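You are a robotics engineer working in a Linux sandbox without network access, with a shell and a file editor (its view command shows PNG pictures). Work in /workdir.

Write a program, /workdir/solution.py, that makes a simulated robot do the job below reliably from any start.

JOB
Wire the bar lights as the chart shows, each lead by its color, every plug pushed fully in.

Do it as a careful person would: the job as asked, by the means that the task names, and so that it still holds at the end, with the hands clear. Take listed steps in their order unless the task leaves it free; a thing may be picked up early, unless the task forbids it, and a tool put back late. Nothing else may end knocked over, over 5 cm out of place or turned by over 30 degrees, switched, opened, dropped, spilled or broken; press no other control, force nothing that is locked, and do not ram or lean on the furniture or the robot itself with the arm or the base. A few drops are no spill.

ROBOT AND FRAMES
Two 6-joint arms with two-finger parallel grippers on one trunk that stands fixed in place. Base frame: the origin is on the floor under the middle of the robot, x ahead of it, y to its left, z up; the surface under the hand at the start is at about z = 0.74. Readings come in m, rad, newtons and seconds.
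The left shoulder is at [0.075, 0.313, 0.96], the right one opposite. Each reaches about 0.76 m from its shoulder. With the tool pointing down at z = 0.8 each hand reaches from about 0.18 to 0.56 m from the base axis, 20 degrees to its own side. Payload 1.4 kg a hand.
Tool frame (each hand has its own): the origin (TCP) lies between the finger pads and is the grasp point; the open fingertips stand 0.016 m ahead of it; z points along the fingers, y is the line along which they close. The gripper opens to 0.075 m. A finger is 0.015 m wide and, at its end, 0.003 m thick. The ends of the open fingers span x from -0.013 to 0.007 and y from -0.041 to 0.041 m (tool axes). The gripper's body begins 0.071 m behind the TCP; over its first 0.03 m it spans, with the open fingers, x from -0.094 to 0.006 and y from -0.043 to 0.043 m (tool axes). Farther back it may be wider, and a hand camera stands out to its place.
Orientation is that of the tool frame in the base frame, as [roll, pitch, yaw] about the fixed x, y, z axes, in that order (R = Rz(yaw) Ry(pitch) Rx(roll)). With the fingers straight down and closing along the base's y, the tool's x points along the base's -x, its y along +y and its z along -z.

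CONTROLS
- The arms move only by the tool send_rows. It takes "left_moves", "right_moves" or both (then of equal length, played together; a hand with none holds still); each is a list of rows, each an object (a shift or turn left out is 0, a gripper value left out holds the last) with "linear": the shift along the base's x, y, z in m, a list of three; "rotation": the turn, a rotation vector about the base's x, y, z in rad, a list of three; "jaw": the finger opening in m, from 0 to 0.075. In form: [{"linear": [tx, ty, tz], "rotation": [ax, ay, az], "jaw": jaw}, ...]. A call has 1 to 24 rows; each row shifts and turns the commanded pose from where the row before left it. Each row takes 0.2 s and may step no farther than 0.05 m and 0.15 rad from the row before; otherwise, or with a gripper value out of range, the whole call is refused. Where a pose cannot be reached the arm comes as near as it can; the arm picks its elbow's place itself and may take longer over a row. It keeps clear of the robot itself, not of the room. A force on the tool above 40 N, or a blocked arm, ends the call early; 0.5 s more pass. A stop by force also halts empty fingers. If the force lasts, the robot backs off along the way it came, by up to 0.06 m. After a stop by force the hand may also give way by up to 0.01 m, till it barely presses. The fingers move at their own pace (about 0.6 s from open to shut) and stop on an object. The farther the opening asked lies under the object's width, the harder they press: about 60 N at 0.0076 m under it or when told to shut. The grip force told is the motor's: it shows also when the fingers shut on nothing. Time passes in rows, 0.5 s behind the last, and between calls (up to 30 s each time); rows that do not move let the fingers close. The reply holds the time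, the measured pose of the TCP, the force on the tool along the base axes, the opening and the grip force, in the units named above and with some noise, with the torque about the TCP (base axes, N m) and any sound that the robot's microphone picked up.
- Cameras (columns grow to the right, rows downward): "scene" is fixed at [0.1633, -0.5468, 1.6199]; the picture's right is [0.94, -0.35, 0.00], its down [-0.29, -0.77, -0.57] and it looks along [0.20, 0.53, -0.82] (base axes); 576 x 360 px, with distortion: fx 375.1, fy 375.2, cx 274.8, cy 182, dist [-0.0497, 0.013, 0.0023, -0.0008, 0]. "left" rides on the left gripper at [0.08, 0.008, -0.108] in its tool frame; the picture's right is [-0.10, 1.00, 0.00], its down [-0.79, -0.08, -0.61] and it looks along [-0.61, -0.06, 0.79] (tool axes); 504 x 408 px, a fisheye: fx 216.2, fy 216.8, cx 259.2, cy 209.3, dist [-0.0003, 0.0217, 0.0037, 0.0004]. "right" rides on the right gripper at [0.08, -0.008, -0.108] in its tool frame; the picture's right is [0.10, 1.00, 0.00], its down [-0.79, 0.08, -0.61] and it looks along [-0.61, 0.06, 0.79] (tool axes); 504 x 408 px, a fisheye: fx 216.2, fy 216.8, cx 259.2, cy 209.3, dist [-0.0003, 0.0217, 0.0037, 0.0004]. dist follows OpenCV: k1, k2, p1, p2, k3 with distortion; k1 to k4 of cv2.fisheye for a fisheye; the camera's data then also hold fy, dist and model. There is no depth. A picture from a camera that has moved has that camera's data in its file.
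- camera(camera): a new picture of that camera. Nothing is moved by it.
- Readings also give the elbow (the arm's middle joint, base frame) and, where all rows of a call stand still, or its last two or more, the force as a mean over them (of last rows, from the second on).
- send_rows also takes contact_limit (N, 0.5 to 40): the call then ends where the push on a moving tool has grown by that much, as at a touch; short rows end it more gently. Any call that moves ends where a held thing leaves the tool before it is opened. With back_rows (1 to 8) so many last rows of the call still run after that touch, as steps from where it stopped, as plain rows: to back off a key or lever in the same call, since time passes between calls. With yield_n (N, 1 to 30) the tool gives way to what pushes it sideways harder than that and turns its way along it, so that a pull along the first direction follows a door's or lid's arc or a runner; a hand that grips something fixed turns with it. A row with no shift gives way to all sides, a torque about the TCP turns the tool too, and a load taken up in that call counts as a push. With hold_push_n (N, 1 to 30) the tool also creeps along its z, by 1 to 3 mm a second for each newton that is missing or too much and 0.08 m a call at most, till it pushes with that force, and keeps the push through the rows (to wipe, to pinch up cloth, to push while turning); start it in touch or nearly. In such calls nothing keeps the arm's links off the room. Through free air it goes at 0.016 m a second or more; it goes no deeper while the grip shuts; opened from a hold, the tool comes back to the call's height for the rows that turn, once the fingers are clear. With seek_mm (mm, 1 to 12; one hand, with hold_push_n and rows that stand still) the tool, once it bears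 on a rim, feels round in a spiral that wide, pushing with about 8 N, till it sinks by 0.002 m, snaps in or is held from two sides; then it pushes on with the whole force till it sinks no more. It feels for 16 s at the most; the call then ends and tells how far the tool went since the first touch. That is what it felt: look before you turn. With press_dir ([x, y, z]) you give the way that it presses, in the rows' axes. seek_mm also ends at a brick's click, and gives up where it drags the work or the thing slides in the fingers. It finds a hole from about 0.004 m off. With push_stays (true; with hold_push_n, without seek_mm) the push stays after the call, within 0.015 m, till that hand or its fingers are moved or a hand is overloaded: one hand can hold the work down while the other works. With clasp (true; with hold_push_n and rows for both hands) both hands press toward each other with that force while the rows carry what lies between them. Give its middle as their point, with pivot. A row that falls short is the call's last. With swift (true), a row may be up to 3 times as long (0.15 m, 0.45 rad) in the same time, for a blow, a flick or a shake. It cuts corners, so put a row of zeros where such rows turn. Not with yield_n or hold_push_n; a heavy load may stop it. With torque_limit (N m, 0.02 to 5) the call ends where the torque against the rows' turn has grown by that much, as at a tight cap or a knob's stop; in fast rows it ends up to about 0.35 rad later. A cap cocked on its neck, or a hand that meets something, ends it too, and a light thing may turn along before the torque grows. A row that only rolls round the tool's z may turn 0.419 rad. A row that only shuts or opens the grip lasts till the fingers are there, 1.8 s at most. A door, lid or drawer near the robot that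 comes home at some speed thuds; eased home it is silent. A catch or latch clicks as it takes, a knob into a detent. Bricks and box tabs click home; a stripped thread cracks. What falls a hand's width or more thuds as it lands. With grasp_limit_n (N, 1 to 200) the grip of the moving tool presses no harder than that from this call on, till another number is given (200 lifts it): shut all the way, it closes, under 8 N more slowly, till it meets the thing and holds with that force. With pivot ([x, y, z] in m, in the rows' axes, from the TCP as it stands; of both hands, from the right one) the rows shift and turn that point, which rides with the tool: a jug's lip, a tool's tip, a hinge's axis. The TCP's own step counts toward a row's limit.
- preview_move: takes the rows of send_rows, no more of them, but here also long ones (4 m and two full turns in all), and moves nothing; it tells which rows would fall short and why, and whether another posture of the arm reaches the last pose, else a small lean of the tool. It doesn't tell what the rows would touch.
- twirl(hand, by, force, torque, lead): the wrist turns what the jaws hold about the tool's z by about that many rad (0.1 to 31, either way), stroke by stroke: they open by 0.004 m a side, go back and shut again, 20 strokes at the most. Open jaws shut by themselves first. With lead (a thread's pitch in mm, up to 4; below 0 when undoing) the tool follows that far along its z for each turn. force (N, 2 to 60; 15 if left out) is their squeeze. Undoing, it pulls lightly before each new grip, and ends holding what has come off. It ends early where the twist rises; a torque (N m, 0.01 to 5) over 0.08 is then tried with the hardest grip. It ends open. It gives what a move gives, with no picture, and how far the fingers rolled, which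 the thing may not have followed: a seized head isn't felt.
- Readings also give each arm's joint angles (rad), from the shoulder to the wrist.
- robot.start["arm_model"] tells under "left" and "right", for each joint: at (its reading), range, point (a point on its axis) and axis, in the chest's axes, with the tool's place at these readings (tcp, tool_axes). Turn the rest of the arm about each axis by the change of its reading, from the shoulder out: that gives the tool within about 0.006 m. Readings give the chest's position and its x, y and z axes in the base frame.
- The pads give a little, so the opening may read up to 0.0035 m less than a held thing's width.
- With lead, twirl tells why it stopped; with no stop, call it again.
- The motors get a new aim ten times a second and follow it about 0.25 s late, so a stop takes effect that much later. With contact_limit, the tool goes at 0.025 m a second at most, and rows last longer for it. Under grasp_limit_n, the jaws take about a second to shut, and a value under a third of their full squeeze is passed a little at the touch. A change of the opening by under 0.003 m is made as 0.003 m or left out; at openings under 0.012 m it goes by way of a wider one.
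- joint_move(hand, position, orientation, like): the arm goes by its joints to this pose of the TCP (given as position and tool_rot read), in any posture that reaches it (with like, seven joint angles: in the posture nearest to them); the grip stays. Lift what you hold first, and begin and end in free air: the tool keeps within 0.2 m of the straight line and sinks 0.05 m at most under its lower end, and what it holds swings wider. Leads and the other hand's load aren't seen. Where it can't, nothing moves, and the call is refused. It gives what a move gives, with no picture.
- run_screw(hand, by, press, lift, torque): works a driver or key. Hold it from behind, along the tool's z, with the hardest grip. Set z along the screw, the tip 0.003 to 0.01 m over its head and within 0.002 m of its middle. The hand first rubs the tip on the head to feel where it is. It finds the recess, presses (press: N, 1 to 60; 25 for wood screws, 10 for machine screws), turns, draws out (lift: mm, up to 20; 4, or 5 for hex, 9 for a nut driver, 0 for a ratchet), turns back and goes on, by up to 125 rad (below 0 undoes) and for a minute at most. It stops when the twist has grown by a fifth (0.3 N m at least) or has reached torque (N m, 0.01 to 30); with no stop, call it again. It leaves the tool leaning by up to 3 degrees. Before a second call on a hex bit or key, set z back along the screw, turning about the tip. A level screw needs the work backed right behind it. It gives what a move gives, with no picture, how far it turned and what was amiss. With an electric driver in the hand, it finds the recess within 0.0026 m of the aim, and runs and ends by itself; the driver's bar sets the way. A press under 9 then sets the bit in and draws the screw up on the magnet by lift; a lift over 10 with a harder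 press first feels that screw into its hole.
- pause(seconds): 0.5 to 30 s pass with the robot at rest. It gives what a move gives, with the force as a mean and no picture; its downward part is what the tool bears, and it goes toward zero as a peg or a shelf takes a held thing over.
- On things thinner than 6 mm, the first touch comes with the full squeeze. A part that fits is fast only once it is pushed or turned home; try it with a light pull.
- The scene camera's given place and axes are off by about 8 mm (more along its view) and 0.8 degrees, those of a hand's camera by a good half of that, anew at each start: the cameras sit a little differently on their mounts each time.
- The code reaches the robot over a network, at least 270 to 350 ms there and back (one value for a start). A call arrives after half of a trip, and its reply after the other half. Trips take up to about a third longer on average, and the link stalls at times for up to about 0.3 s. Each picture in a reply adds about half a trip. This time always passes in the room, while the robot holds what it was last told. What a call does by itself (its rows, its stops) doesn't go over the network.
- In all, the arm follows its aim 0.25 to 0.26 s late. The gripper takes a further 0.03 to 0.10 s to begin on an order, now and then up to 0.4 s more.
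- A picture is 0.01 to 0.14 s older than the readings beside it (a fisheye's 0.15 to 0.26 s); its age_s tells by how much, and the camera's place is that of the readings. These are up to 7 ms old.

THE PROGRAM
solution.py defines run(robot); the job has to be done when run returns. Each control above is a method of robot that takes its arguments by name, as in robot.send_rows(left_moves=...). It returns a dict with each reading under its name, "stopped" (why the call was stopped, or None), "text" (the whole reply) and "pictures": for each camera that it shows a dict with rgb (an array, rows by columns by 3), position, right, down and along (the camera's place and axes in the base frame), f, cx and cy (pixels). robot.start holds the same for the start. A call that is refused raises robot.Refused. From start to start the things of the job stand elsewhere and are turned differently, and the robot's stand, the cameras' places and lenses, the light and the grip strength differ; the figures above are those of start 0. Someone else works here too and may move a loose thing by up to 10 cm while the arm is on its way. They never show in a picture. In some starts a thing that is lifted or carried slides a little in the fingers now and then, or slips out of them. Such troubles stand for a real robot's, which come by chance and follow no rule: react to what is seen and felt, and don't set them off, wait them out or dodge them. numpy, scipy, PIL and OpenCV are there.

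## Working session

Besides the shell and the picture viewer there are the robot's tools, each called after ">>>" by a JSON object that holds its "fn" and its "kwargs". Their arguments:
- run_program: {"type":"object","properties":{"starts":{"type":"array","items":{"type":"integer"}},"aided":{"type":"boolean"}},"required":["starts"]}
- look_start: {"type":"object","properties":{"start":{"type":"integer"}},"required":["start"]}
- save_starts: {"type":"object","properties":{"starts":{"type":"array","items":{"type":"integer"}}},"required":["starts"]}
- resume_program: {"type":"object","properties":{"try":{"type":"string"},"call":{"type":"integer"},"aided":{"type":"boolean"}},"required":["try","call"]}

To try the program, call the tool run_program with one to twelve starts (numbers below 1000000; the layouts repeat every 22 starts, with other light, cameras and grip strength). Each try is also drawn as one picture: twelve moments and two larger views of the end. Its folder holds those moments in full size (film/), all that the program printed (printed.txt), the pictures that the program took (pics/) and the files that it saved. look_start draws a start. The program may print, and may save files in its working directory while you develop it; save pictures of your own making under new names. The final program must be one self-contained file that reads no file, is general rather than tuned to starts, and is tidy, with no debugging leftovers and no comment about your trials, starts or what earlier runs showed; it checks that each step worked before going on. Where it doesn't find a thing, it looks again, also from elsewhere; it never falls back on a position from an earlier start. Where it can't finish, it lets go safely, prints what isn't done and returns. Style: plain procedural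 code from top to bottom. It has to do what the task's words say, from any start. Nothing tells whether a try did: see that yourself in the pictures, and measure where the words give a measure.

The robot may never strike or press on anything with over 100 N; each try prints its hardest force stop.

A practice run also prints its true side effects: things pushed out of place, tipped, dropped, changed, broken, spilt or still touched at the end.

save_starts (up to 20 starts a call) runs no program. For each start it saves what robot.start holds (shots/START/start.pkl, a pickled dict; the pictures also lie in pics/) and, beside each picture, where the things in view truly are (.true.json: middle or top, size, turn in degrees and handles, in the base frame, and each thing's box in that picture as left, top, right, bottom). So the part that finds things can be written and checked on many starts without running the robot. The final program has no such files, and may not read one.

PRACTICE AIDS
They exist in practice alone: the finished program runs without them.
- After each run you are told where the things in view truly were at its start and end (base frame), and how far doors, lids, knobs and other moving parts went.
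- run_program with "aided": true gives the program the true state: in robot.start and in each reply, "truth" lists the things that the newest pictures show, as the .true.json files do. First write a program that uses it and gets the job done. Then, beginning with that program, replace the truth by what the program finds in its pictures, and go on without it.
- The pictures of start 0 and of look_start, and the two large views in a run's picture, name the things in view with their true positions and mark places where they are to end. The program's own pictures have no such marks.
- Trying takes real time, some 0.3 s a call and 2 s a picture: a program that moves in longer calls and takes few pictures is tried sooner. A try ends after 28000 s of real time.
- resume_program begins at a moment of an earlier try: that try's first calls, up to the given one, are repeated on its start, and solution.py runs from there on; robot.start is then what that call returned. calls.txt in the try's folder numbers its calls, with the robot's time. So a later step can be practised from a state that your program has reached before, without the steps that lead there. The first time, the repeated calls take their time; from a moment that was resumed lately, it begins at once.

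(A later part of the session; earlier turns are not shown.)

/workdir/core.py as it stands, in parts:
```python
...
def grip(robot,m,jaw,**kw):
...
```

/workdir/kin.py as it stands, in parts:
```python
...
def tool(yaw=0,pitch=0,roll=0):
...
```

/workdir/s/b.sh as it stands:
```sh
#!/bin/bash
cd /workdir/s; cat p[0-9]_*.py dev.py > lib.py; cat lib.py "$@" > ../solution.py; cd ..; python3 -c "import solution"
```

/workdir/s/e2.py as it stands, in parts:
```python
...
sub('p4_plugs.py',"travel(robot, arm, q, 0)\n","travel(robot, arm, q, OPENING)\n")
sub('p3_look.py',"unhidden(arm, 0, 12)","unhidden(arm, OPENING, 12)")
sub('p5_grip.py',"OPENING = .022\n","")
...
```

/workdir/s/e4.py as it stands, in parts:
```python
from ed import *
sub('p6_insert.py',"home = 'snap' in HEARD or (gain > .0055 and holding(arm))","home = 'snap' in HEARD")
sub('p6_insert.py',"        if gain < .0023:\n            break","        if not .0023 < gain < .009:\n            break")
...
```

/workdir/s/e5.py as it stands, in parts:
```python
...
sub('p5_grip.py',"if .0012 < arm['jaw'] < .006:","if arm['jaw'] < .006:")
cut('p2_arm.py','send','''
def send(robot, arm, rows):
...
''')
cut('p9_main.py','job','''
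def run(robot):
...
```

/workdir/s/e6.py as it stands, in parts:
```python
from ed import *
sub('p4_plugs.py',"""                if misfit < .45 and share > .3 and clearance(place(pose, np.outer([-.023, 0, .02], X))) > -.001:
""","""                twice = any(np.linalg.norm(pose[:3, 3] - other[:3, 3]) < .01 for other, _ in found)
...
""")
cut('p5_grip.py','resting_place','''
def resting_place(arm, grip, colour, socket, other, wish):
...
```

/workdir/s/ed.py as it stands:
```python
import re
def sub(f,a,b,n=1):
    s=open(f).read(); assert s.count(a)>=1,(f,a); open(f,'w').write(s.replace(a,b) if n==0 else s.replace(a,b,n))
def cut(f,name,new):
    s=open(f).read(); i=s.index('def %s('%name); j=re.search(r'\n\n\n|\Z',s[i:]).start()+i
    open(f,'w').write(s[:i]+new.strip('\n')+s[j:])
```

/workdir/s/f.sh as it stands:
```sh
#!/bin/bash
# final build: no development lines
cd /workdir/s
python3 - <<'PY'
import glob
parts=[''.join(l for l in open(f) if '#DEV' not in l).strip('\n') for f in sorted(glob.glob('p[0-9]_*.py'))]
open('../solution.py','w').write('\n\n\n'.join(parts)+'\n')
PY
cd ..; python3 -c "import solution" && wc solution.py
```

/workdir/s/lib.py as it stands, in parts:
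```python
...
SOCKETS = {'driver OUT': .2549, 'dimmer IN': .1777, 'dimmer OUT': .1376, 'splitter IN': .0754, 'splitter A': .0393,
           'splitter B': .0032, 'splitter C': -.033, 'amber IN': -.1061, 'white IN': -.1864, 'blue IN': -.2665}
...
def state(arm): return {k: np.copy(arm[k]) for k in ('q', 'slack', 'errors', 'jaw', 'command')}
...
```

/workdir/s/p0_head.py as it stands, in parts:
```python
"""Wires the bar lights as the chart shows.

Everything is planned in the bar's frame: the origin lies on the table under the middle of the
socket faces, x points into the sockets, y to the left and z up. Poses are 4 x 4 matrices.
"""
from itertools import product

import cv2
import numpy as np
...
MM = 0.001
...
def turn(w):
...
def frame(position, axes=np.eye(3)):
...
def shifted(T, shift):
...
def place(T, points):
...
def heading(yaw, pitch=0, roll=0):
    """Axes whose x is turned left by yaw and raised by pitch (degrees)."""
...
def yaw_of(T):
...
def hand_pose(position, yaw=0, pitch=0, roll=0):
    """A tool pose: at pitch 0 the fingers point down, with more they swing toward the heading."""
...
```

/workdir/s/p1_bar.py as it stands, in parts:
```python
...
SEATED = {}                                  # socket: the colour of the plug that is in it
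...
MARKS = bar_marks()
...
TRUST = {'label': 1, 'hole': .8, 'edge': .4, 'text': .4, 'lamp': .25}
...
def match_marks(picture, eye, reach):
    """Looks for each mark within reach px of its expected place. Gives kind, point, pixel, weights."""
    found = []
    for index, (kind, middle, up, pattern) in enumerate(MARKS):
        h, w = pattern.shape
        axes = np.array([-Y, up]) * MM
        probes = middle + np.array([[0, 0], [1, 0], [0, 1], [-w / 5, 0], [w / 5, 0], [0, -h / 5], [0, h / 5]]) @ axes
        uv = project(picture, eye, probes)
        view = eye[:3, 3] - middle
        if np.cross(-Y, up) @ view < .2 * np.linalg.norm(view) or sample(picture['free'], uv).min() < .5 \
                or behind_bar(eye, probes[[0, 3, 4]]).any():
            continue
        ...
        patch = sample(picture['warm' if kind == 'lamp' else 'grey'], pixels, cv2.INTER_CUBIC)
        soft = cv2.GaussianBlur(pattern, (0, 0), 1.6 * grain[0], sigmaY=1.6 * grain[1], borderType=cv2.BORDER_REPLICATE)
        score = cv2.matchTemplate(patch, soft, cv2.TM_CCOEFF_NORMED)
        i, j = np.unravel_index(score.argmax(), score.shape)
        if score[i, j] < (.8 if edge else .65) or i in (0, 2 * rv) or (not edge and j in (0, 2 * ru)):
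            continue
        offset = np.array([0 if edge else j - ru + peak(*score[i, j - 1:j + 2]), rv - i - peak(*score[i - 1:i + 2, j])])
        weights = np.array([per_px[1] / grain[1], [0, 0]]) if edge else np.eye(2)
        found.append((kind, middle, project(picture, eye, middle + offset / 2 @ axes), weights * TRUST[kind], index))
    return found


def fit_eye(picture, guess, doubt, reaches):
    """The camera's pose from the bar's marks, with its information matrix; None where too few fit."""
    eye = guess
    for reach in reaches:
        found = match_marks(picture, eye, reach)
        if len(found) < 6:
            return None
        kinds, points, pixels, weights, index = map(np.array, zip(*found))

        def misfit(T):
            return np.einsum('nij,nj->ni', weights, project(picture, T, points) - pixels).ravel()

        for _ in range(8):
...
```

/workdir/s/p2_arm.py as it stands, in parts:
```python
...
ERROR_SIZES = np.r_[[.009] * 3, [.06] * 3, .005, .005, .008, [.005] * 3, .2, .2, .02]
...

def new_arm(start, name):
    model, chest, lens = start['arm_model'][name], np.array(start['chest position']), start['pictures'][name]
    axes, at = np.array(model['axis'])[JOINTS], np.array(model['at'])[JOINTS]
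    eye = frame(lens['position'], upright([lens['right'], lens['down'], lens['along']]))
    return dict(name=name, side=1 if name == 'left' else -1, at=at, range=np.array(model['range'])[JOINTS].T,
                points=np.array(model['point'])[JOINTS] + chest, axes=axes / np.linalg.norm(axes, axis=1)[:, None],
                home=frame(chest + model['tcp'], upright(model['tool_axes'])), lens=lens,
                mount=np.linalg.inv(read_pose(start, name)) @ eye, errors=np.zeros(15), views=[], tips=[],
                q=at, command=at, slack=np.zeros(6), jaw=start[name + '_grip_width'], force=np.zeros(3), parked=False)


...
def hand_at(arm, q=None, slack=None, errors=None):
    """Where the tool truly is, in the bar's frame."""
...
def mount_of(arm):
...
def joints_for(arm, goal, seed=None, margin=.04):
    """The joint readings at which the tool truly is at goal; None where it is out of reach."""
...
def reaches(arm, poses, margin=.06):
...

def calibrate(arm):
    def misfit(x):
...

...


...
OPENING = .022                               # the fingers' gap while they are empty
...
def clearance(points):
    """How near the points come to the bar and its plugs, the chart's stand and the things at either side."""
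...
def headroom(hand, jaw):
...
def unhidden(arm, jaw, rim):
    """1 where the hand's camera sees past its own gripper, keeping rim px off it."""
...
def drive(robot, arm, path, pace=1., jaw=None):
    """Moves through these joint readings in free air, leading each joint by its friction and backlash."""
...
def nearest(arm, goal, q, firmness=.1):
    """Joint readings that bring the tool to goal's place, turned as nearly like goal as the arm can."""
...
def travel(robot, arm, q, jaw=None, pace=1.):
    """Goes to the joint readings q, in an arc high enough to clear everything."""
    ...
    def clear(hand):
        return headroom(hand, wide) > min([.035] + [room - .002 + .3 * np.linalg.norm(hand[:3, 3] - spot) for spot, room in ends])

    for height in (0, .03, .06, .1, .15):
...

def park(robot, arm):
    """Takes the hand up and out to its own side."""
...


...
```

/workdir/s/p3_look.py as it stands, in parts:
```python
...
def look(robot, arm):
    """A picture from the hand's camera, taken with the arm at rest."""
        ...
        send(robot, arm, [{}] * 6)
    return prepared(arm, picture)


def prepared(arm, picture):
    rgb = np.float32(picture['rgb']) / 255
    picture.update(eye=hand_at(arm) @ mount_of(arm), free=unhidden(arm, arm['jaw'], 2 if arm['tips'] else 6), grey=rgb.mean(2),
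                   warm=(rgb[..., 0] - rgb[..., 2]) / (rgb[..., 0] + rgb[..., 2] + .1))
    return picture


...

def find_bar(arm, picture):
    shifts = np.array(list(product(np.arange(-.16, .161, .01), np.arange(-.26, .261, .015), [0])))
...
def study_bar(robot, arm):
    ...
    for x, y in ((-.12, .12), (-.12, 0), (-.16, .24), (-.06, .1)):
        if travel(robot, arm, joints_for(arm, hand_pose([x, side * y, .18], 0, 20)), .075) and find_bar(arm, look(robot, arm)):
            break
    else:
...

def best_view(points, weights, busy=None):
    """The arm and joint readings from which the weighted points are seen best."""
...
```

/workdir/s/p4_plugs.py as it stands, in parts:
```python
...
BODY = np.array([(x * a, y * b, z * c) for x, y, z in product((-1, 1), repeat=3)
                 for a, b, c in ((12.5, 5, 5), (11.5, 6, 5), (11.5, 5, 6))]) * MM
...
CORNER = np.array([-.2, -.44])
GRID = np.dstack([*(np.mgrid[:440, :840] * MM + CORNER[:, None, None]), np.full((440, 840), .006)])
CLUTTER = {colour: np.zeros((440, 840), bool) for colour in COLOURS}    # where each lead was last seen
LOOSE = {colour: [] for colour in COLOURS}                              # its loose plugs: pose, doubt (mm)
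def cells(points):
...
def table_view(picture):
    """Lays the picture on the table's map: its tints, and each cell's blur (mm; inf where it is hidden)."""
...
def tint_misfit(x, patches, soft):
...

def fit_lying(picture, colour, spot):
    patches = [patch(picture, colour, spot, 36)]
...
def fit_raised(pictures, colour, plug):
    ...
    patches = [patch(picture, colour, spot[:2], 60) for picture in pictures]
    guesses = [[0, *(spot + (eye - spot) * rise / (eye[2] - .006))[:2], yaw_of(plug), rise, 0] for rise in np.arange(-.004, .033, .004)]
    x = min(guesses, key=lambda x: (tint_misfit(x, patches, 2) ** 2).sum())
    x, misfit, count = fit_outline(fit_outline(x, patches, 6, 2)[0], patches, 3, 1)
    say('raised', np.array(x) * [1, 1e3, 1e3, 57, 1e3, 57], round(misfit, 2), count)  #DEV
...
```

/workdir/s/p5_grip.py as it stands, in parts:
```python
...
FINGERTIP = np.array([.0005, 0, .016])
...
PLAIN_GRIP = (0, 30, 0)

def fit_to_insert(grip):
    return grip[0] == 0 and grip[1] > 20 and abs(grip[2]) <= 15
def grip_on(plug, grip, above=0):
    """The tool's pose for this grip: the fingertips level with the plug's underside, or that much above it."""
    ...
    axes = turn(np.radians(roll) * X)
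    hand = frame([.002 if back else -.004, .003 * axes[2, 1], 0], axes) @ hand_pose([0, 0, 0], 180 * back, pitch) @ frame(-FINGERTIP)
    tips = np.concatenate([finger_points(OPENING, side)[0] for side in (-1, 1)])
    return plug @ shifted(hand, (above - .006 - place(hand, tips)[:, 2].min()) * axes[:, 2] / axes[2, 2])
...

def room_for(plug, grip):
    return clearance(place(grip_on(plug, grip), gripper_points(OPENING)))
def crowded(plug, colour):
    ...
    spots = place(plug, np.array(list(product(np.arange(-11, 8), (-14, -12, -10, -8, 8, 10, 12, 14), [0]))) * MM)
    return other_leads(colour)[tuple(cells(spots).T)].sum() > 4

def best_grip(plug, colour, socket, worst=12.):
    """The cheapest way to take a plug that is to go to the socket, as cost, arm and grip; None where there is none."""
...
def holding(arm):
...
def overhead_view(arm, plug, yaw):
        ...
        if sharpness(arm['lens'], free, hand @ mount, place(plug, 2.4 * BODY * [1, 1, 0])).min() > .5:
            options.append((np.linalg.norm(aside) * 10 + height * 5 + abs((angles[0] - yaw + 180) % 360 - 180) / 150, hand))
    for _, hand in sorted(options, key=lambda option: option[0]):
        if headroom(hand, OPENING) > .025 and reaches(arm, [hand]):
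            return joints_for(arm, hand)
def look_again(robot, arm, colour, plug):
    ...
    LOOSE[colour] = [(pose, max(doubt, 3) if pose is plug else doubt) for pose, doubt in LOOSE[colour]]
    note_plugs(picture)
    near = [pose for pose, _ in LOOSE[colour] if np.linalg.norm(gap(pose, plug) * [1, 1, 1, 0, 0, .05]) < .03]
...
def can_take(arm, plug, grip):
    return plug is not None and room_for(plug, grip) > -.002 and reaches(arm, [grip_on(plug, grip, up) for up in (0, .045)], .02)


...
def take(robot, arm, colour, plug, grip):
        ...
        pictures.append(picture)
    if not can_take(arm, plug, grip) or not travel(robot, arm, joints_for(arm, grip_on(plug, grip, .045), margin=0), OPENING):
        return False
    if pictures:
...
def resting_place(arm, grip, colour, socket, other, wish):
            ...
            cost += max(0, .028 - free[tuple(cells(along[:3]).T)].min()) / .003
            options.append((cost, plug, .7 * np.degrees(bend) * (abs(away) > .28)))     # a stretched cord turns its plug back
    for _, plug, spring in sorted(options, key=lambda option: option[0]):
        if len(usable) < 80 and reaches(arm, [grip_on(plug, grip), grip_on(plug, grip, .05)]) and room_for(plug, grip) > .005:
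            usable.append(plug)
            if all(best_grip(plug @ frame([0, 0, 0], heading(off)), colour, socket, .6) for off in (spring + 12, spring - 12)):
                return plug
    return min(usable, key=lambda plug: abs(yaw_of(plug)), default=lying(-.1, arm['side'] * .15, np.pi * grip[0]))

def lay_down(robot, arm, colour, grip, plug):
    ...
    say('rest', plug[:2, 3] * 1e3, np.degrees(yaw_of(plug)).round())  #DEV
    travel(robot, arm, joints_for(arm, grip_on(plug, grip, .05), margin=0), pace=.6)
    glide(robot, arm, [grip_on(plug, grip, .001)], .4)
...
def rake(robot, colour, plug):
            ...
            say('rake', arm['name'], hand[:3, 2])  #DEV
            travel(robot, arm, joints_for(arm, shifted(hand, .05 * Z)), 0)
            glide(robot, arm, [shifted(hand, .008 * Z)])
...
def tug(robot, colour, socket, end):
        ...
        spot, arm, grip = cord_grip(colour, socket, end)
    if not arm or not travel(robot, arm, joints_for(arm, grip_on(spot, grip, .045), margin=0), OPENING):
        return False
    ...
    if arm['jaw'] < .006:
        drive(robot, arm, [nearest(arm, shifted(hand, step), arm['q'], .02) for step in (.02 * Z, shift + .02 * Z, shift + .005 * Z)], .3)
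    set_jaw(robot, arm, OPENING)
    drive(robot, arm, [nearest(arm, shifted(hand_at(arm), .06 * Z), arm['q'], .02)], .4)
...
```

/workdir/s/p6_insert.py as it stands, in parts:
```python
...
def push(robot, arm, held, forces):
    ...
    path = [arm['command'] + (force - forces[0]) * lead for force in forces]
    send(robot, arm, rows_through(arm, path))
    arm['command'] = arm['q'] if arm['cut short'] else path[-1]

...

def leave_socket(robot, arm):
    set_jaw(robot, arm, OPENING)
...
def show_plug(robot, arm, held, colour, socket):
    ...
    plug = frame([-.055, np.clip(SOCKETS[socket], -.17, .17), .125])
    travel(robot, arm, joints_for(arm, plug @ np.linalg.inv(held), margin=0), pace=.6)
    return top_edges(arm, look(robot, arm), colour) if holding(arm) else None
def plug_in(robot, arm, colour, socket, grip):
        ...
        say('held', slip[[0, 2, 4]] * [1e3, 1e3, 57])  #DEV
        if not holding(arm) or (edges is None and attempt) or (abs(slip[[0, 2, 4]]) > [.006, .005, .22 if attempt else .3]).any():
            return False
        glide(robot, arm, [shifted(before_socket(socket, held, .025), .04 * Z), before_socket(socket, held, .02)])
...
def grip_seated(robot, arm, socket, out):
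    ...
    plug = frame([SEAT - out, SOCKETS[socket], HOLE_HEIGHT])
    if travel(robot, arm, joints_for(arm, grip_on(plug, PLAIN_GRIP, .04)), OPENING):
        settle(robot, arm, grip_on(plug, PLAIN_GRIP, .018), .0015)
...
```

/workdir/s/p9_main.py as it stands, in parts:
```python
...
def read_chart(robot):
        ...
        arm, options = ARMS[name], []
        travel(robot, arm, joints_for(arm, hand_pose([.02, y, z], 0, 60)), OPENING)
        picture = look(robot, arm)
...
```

```bash
cd /workdir/s; cat > /tmp/e.py <<'EOF'
from ed import *
import re
def doc(f,name,text):
    s=open(f).read(); m=re.search(r'^def %s\(.*\):\n'%name,s,re.M); assert m,name
    open(f,'w').write(s[:m.end()]+'    """'+text+'"""\n'+s[m.end():])
f='p0_head.py'
sub(f,'''"""Wires the bar lights as the chart shows.

''','''"""Wires the bar lights as the chart shows.

Each hand first looks at the bar from several sides, which tells where the bar stands and where the
hand truly is. Then the chart is read, and the leads are found by colour and plugged in one by one;
a lead that lies behind the bar is hoisted over it. A plug counts as home once it has snapped in and
a last look shows it flush.

''')
doc(f,'turn','The rotation matrix of a rotation vector.')
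doc(f,'nudge','The pose after a step: a shift and a turn about its own origin.')
doc(f,'upright','The rotation matrix nearest to these three axes.')
doc(f,'project','The pixels at which a fisheye camera at the pose eye shows the points.')
f='p1_bar.py'
doc(f,'peak','Where the parabola through three neighbouring values has its top, from the middle one.')
sub(f,"for index, (kind, middle, up, pattern) in enumerate(MARKS):","for kind, middle, up, pattern in MARKS:")
sub(f,"weights * TRUST[kind], index))","weights * TRUST[kind]))")
sub(f,"kinds, points, pixels, weights, index =","kinds, points, pixels, weights =")
f='p2_arm.py'
sub(f,'''def new_arm(start, name):
''','''def new_arm(start, name):
    """An arm's model, what it has learnt (errors, from views and tips) and its state.

    q: the joint readings; command: what the joints were last told; slack: on which side of its play each joint is.
    """
''')
sub(f,"force=np.zeros(3), parked=False)","force=np.zeros(3),\n                parked=False, stopped=False)")
for g in ('p2_arm.py','p6_insert.py'): sub(g,"arm['cut short']","arm['stopped']",0)
doc(f,'inverse','Joint angles near q that bring the model\'s tool to goal, and the error that is left.')
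doc(f,'reaches','Whether the arm reaches these poses one after another, with this margin to its joints\' ends.')
doc(f,'calibrate','Fits the arm\'s errors to all its views of the bar and of its own fingertips.')
doc(f,'headroom','How near the gripper comes to anything, the table included.')
doc(f,'rows_through','The rows that lead the commanded joints through this path.')
doc(f,'settle','Corrects the tool\'s pose till it is that near to goal.')
f='p3_look.py'
sub(f,'''    return prepared(arm, picture)


def prepared(arm, picture):
''','')
sub(f,'''    picture.update(eye=hand_at(arm) @ mount_of(arm), free=unhidden(arm, arm['jaw'], 2 if arm['tips'] else 6), grey=rgb.mean(2),
                   warm=''','''    picture.update(eye=hand_at(arm) @ mount_of(arm), free=unhidden(arm, arm['jaw'], 2 if arm['tips'] else 6),
                   grey=rgb.mean(2), warm=''')
doc(f,'find_bar','Searches the picture widely for the bar, and tries the likeliest places in turn.')
sub(f,"def best_view(points, weights, busy=None):","def best_view(points, weights):")
sub(f,'''        if travel(robot, arm, joints_for(arm, hand_pose([x, side * y, .18], 0, 20)), .075) and find_bar(arm, look(robot, arm)):
''','''        lookout = joints_for(arm, hand_pose([x, side * y, .18], 0, 20))
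        if travel(robot, arm, lookout, .075) and find_bar(arm, look(robot, arm)):
''')
f='p4_plugs.py'
doc(f,'cells','The map\'s cells under these points.')
doc(f,'lying','The pose of a plug on the table, or so far above it.')
doc(f,'fit_lying','The plug that lies at this spot, the misfit, and what share of its outline is in view.')
doc(f,'other_leads','The cells that the other leads take up.')
sub(f,'''    guesses = [[0, *(spot + (eye - spot) * rise / (eye[2] - .006))[:2], yaw_of(plug), rise, 0] for rise in np.arange(-.004, .033, .004)]
''','''    guesses = [[0, *(spot + (eye - spot) * rise / (eye[2] - .006))[:2], yaw_of(plug), rise, 0]
               for rise in np.arange(-.004, .033, .004)]
''')
cut(f,'note_plugs','''
def plugs_in(picture, colour):
    """The loose plugs of this colour that the picture shows: pose, doubt (mm). They are where the lead is thick."""
    blur, found = picture['blur'], []
    lead = np.uint8((picture['tints'][colour] > .5) & (blur < 2.1))
    thick = cv2.morphologyEx(lead, cv2.MORPH_OPEN, cv2.getStructuringElement(cv2.MORPH_ELLIPSE, (8, 8)))
    _, _, sizes, middles = cv2.connectedComponentsWithStats(thick)
    for size, middle in zip(sizes[1:], middles[1:]):
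        if 120 < size[4] < 1200 and max(size[2:4]) < 70:
            spot = middle[::-1] * MM + CORNER
            pose, misfit, share = fit_lying(picture, colour, spot)
            picture.setdefault('fits', []).append((colour, pose, misfit, share, blur[tuple(cells(spot))], size[4]))  #DEV
            twice = any(np.linalg.norm(pose[:3, 3] - other[:3, 3]) < .01 for other, _ in found)
            in_the_open = clearance(place(pose, np.outer([-.023, 0, .02], X))) > -.001
            if misfit < .45 and share > .3 and in_the_open and not twice:
                found.append((pose, min(2, blur[tuple(cells(spot))]) / min(1, share + .15) ** 2 + 2 * (misfit > .3)))
    return found


def note_plugs(picture):
    """Brings the map and the list of loose plugs up to date. What the picture does not show well is kept."""
    table_view(picture)
    blur = picture['blur']
    for colour, tint in picture['tints'].items():
        CLUTTER[colour][blur < 2] = tint[blur < 2] > (.8 if colour == 'black' else .45)
        if list(SEATED.values()).count(colour) == 2:
            CLUTTER[colour][GRID[..., 0] > -.01] = False
            continue
        found = plugs_in(picture, colour)
        for pose, old_doubt in LOOSE[colour]:
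            same = [k for k, (new, _) in enumerate(found) if np.linalg.norm(new[:3, 3] - pose[:3, 3]) < .02]
            if same and found[same[0]][1] > max(1.3, old_doubt):
                found[same[0]] = pose, old_doubt
            elif not same and blur[tuple(cells(place(pose, BODY)).T)].max() > 1.6:
                found.append((pose, old_doubt))
        LOOSE[colour] = found
''')
f='p5_grip.py'
doc(f,'fit_to_insert','Whether a plug that is held with this grip can be pushed in.')
doc(f,'room_for','How far the gripper stays off the bar and its surroundings with this grip.')
doc(f,'holding','Whether the fingers\' gap is that of a plug.')
sub(f,'''    hand = frame([.002 if back else -.004, .003 * axes[2, 1], 0], axes) @ hand_pose([0, 0, 0], 180 * back, pitch) @ frame(-FINGERTIP)
''','''    seat = frame([.002 if back else -.004, .003 * axes[2, 1], 0], axes)
    hand = seat @ hand_pose([0, 0, 0], 180 * back, pitch) @ frame(-FINGERTIP)
''')
sub(f,'''    return plug is not None and room_for(plug, grip) > -.002 and reaches(arm, [grip_on(plug, grip, up) for up in (0, .045)], .02)
''','''    return (plug is not None and room_for(plug, grip) > -.002
            and reaches(arm, [grip_on(plug, grip, up) for up in (0, .045)], .02))
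''')
sub(f,'''            options.append((np.linalg.norm(aside) * 10 + height * 5 + abs((angles[0] - yaw + 180) % 360 - 180) / 150, hand))
''','''            twist = abs((angles[0] - yaw + 180) % 360 - 180)
            options.append((np.linalg.norm(aside) * 10 + height * 5 + twist / 150, hand))
''')
sub(f,'''    if not can_take(arm, plug, grip) or not travel(robot, arm, joints_for(arm, grip_on(plug, grip, .045), margin=0), OPENING):
''','''    if not can_take(arm, plug, grip) or not go_to(robot, arm, grip_on(plug, grip, .045), OPENING):
''')
sub(f,"travel(robot, arm, joints_for(arm, grip_on(plug, grip, .05), margin=0), pace=.6)","go_to(robot, arm, grip_on(plug, grip, .05), pace=.6)")
sub(f,"travel(robot, arm, joints_for(arm, grip_on(spot, grip, .045), margin=0), OPENING)","go_to(robot, arm, grip_on(spot, grip, .045), OPENING)")
sub(f,"travel(robot, arm, joints_for(arm, shifted(hand, .05 * Z)), 0)","go_to(robot, arm, shifted(hand, .05 * Z), 0)")
sub('p6_insert.py',"travel(robot, arm, joints_for(arm, plug @ np.linalg.inv(held), margin=0), pace=.6)","go_to(robot, arm, plug @ np.linalg.inv(held), pace=.6)")
sub('p6_insert.py',"travel(robot, arm, joints_for(arm, grip_on(plug, PLAIN_GRIP, .04)), OPENING)","go_to(robot, arm, grip_on(plug, PLAIN_GRIP, .04), OPENING)")
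sub('p9_main.py',"travel(robot, arm, joints_for(arm, hand_pose([.02, y, z], 0, 60)), OPENING)","travel(robot, arm, joints_for(arm, hand_pose([.02, y, z], 0, 60)), OPENING)")
sub('p2_arm.py','''def park(robot, arm):''','''def go_to(robot, arm, goal, jaw=None, pace=1.):
    """Travels to a pose of the tool. False where it is out of reach or the move is cut short."""
    return travel(robot, arm, joints_for(arm, goal, margin=0), jaw, pace)


def park(robot, arm):''')
sub(f,'''        drive(robot, arm, [nearest(arm, shifted(hand, step), arm['q'], .02) for step in (.02 * Z, shift + .02 * Z, shift + .005 * Z)], .3)
''','''        steps = (.02 * Z, shift + .02 * Z, shift + .005 * Z)
        drive(robot, arm, [nearest(arm, shifted(hand, step), arm['q'], .02) for step in steps], .3)
''')
sub(f,'''            options.append((cost, plug, .7 * np.degrees(bend) * (abs(away) > .28)))     # a stretched cord turns its plug back
''','''            spring = .7 * np.degrees(bend) * (abs(away) > .28)  # a stretched cord turns its plug back
            options.append((cost, plug, spring))
''')
sub(f,'''        if len(usable) < 80 and reaches(arm, [grip_on(plug, grip), grip_on(plug, grip, .05)]) and room_for(plug, grip) > .005:
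            usable.append(plug)
            if all(best_grip(plug @ frame([0, 0, 0], heading(off)), colour, socket, .6) for off in (spring + 12, spring - 12)):
                return plug
''','''        if len(usable) == 80:
            break
        if reaches(arm, [grip_on(plug, grip), grip_on(plug, grip, .05)]) and room_for(plug, grip) > .005:
            usable.append(plug)
            if all(best_grip(plug @ frame([0, 0, 0], heading(spring + off)), colour, socket, .6) for off in (12, -12)):
                return plug
''')
f='p6_insert.py'
doc(f,'leave_socket','Lets go of the plug and lifts the hand clear.')
sub(f,'''        if not holding(arm) or (edges is None and attempt) or (abs(slip[[0, 2, 4]]) > [.006, .005, .22 if attempt else .3]).any():
''','''        askew = (abs(slip[[0, 2, 4]]) > [.006, .005, .22 if attempt else .3]).any()
        if not holding(arm) or askew or (edges is None and attempt):
''')
sub('p2_arm.py','''        return headroom(hand, wide) > min([.035] + [room - .002 + .3 * np.linalg.norm(hand[:3, 3] - spot) for spot, room in ends])
''','''        needed = min(room - .002 + .3 * np.linalg.norm(hand[:3, 3] - spot) for spot, room in ends)
        return headroom(hand, wide) > min(.035, needed)
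''')
EOF
PYTHONPATH=. python3 /tmp/e.py; ./f.sh; awk 'length>120{print FILENAME":"FNR": "$0}' p[0-9]_*.py | grep -v '#DEV'
```

```text
 1517 10255 74373 solution.py
p2_arm.py:111:     arm['errors'] = least_squares(misfit, arm['errors'] / ERROR_SIZES, loss='soft_l1', f_scale=2.5, max_nfev=8).x * ERROR_SIZES
p4_plugs.py:100:     x = min(([0, *spot, yaw] for yaw in np.arange(16) * np.pi / 8), key=lambda x: (tint_misfit(x, patches, 2) ** 2).sum())
p5_grip.py:290:     shift = np.clip(start + .08 * (start - end) / np.linalg.norm(start - end), [low, -.33, .006], [high, .3, .006]) - start
p9_main.py:78:             mates = [np.array([-.03, SOCKETS[s], 0]) for s in ends if s in SEATED] + [p[:3, 3] for p in plugs if p is not plug]
```

```bash
cd /workdir/s; cat > /tmp/e.py <<'EOF'
from ed import *
sub('p2_arm.py','''    arm['errors'] = least_squares(misfit, arm['errors'] / ERROR_SIZES, loss='soft_l1', f_scale=2.5, max_nfev=8).x * ERROR_SIZES
''','''    fit = least_squares(misfit, arm['errors'] / ERROR_SIZES, loss='soft_l1', f_scale=2.5, max_nfev=8)
    arm['errors'] = fit.x * ERROR_SIZES
''')
sub('p4_plugs.py','''    x = min(([0, *spot, yaw] for yaw in np.arange(16) * np.pi / 8), key=lambda x: (tint_misfit(x, patches, 2) ** 2).sum())
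''','''    guesses = [[0, *spot, yaw] for yaw in np.arange(16) * np.pi / 8]
    x = min(guesses, key=lambda x: (tint_misfit(x, patches, 2) ** 2).sum())
''')
sub('p5_grip.py','''    shift = np.clip(start + .08 * (start - end) / np.linalg.norm(start - end), [low, -.33, .006], [high, .3, .006]) - start
''','''    way = (start - end) / (np.linalg.norm(start - end) + 1e-9)
    shift = np.clip(start + .08 * way, [low, -.33, .006], [high, .3, .006]) - start
''')
sub('p9_main.py','''            mates = [np.array([-.03, SOCKETS[s], 0]) for s in ends if s in SEATED] + [p[:3, 3] for p in plugs if p is not plug]
''','''            mates = [np.array([-.03, SOCKETS[end], 0]) for end in ends if end in SEATED]
            mates += [other[:3, 3] for other in plugs if other is not plug]
''')
EOF
PYTHONPATH=. python3 /tmp/e.py; ./b.sh
```

```text
(no output)
```

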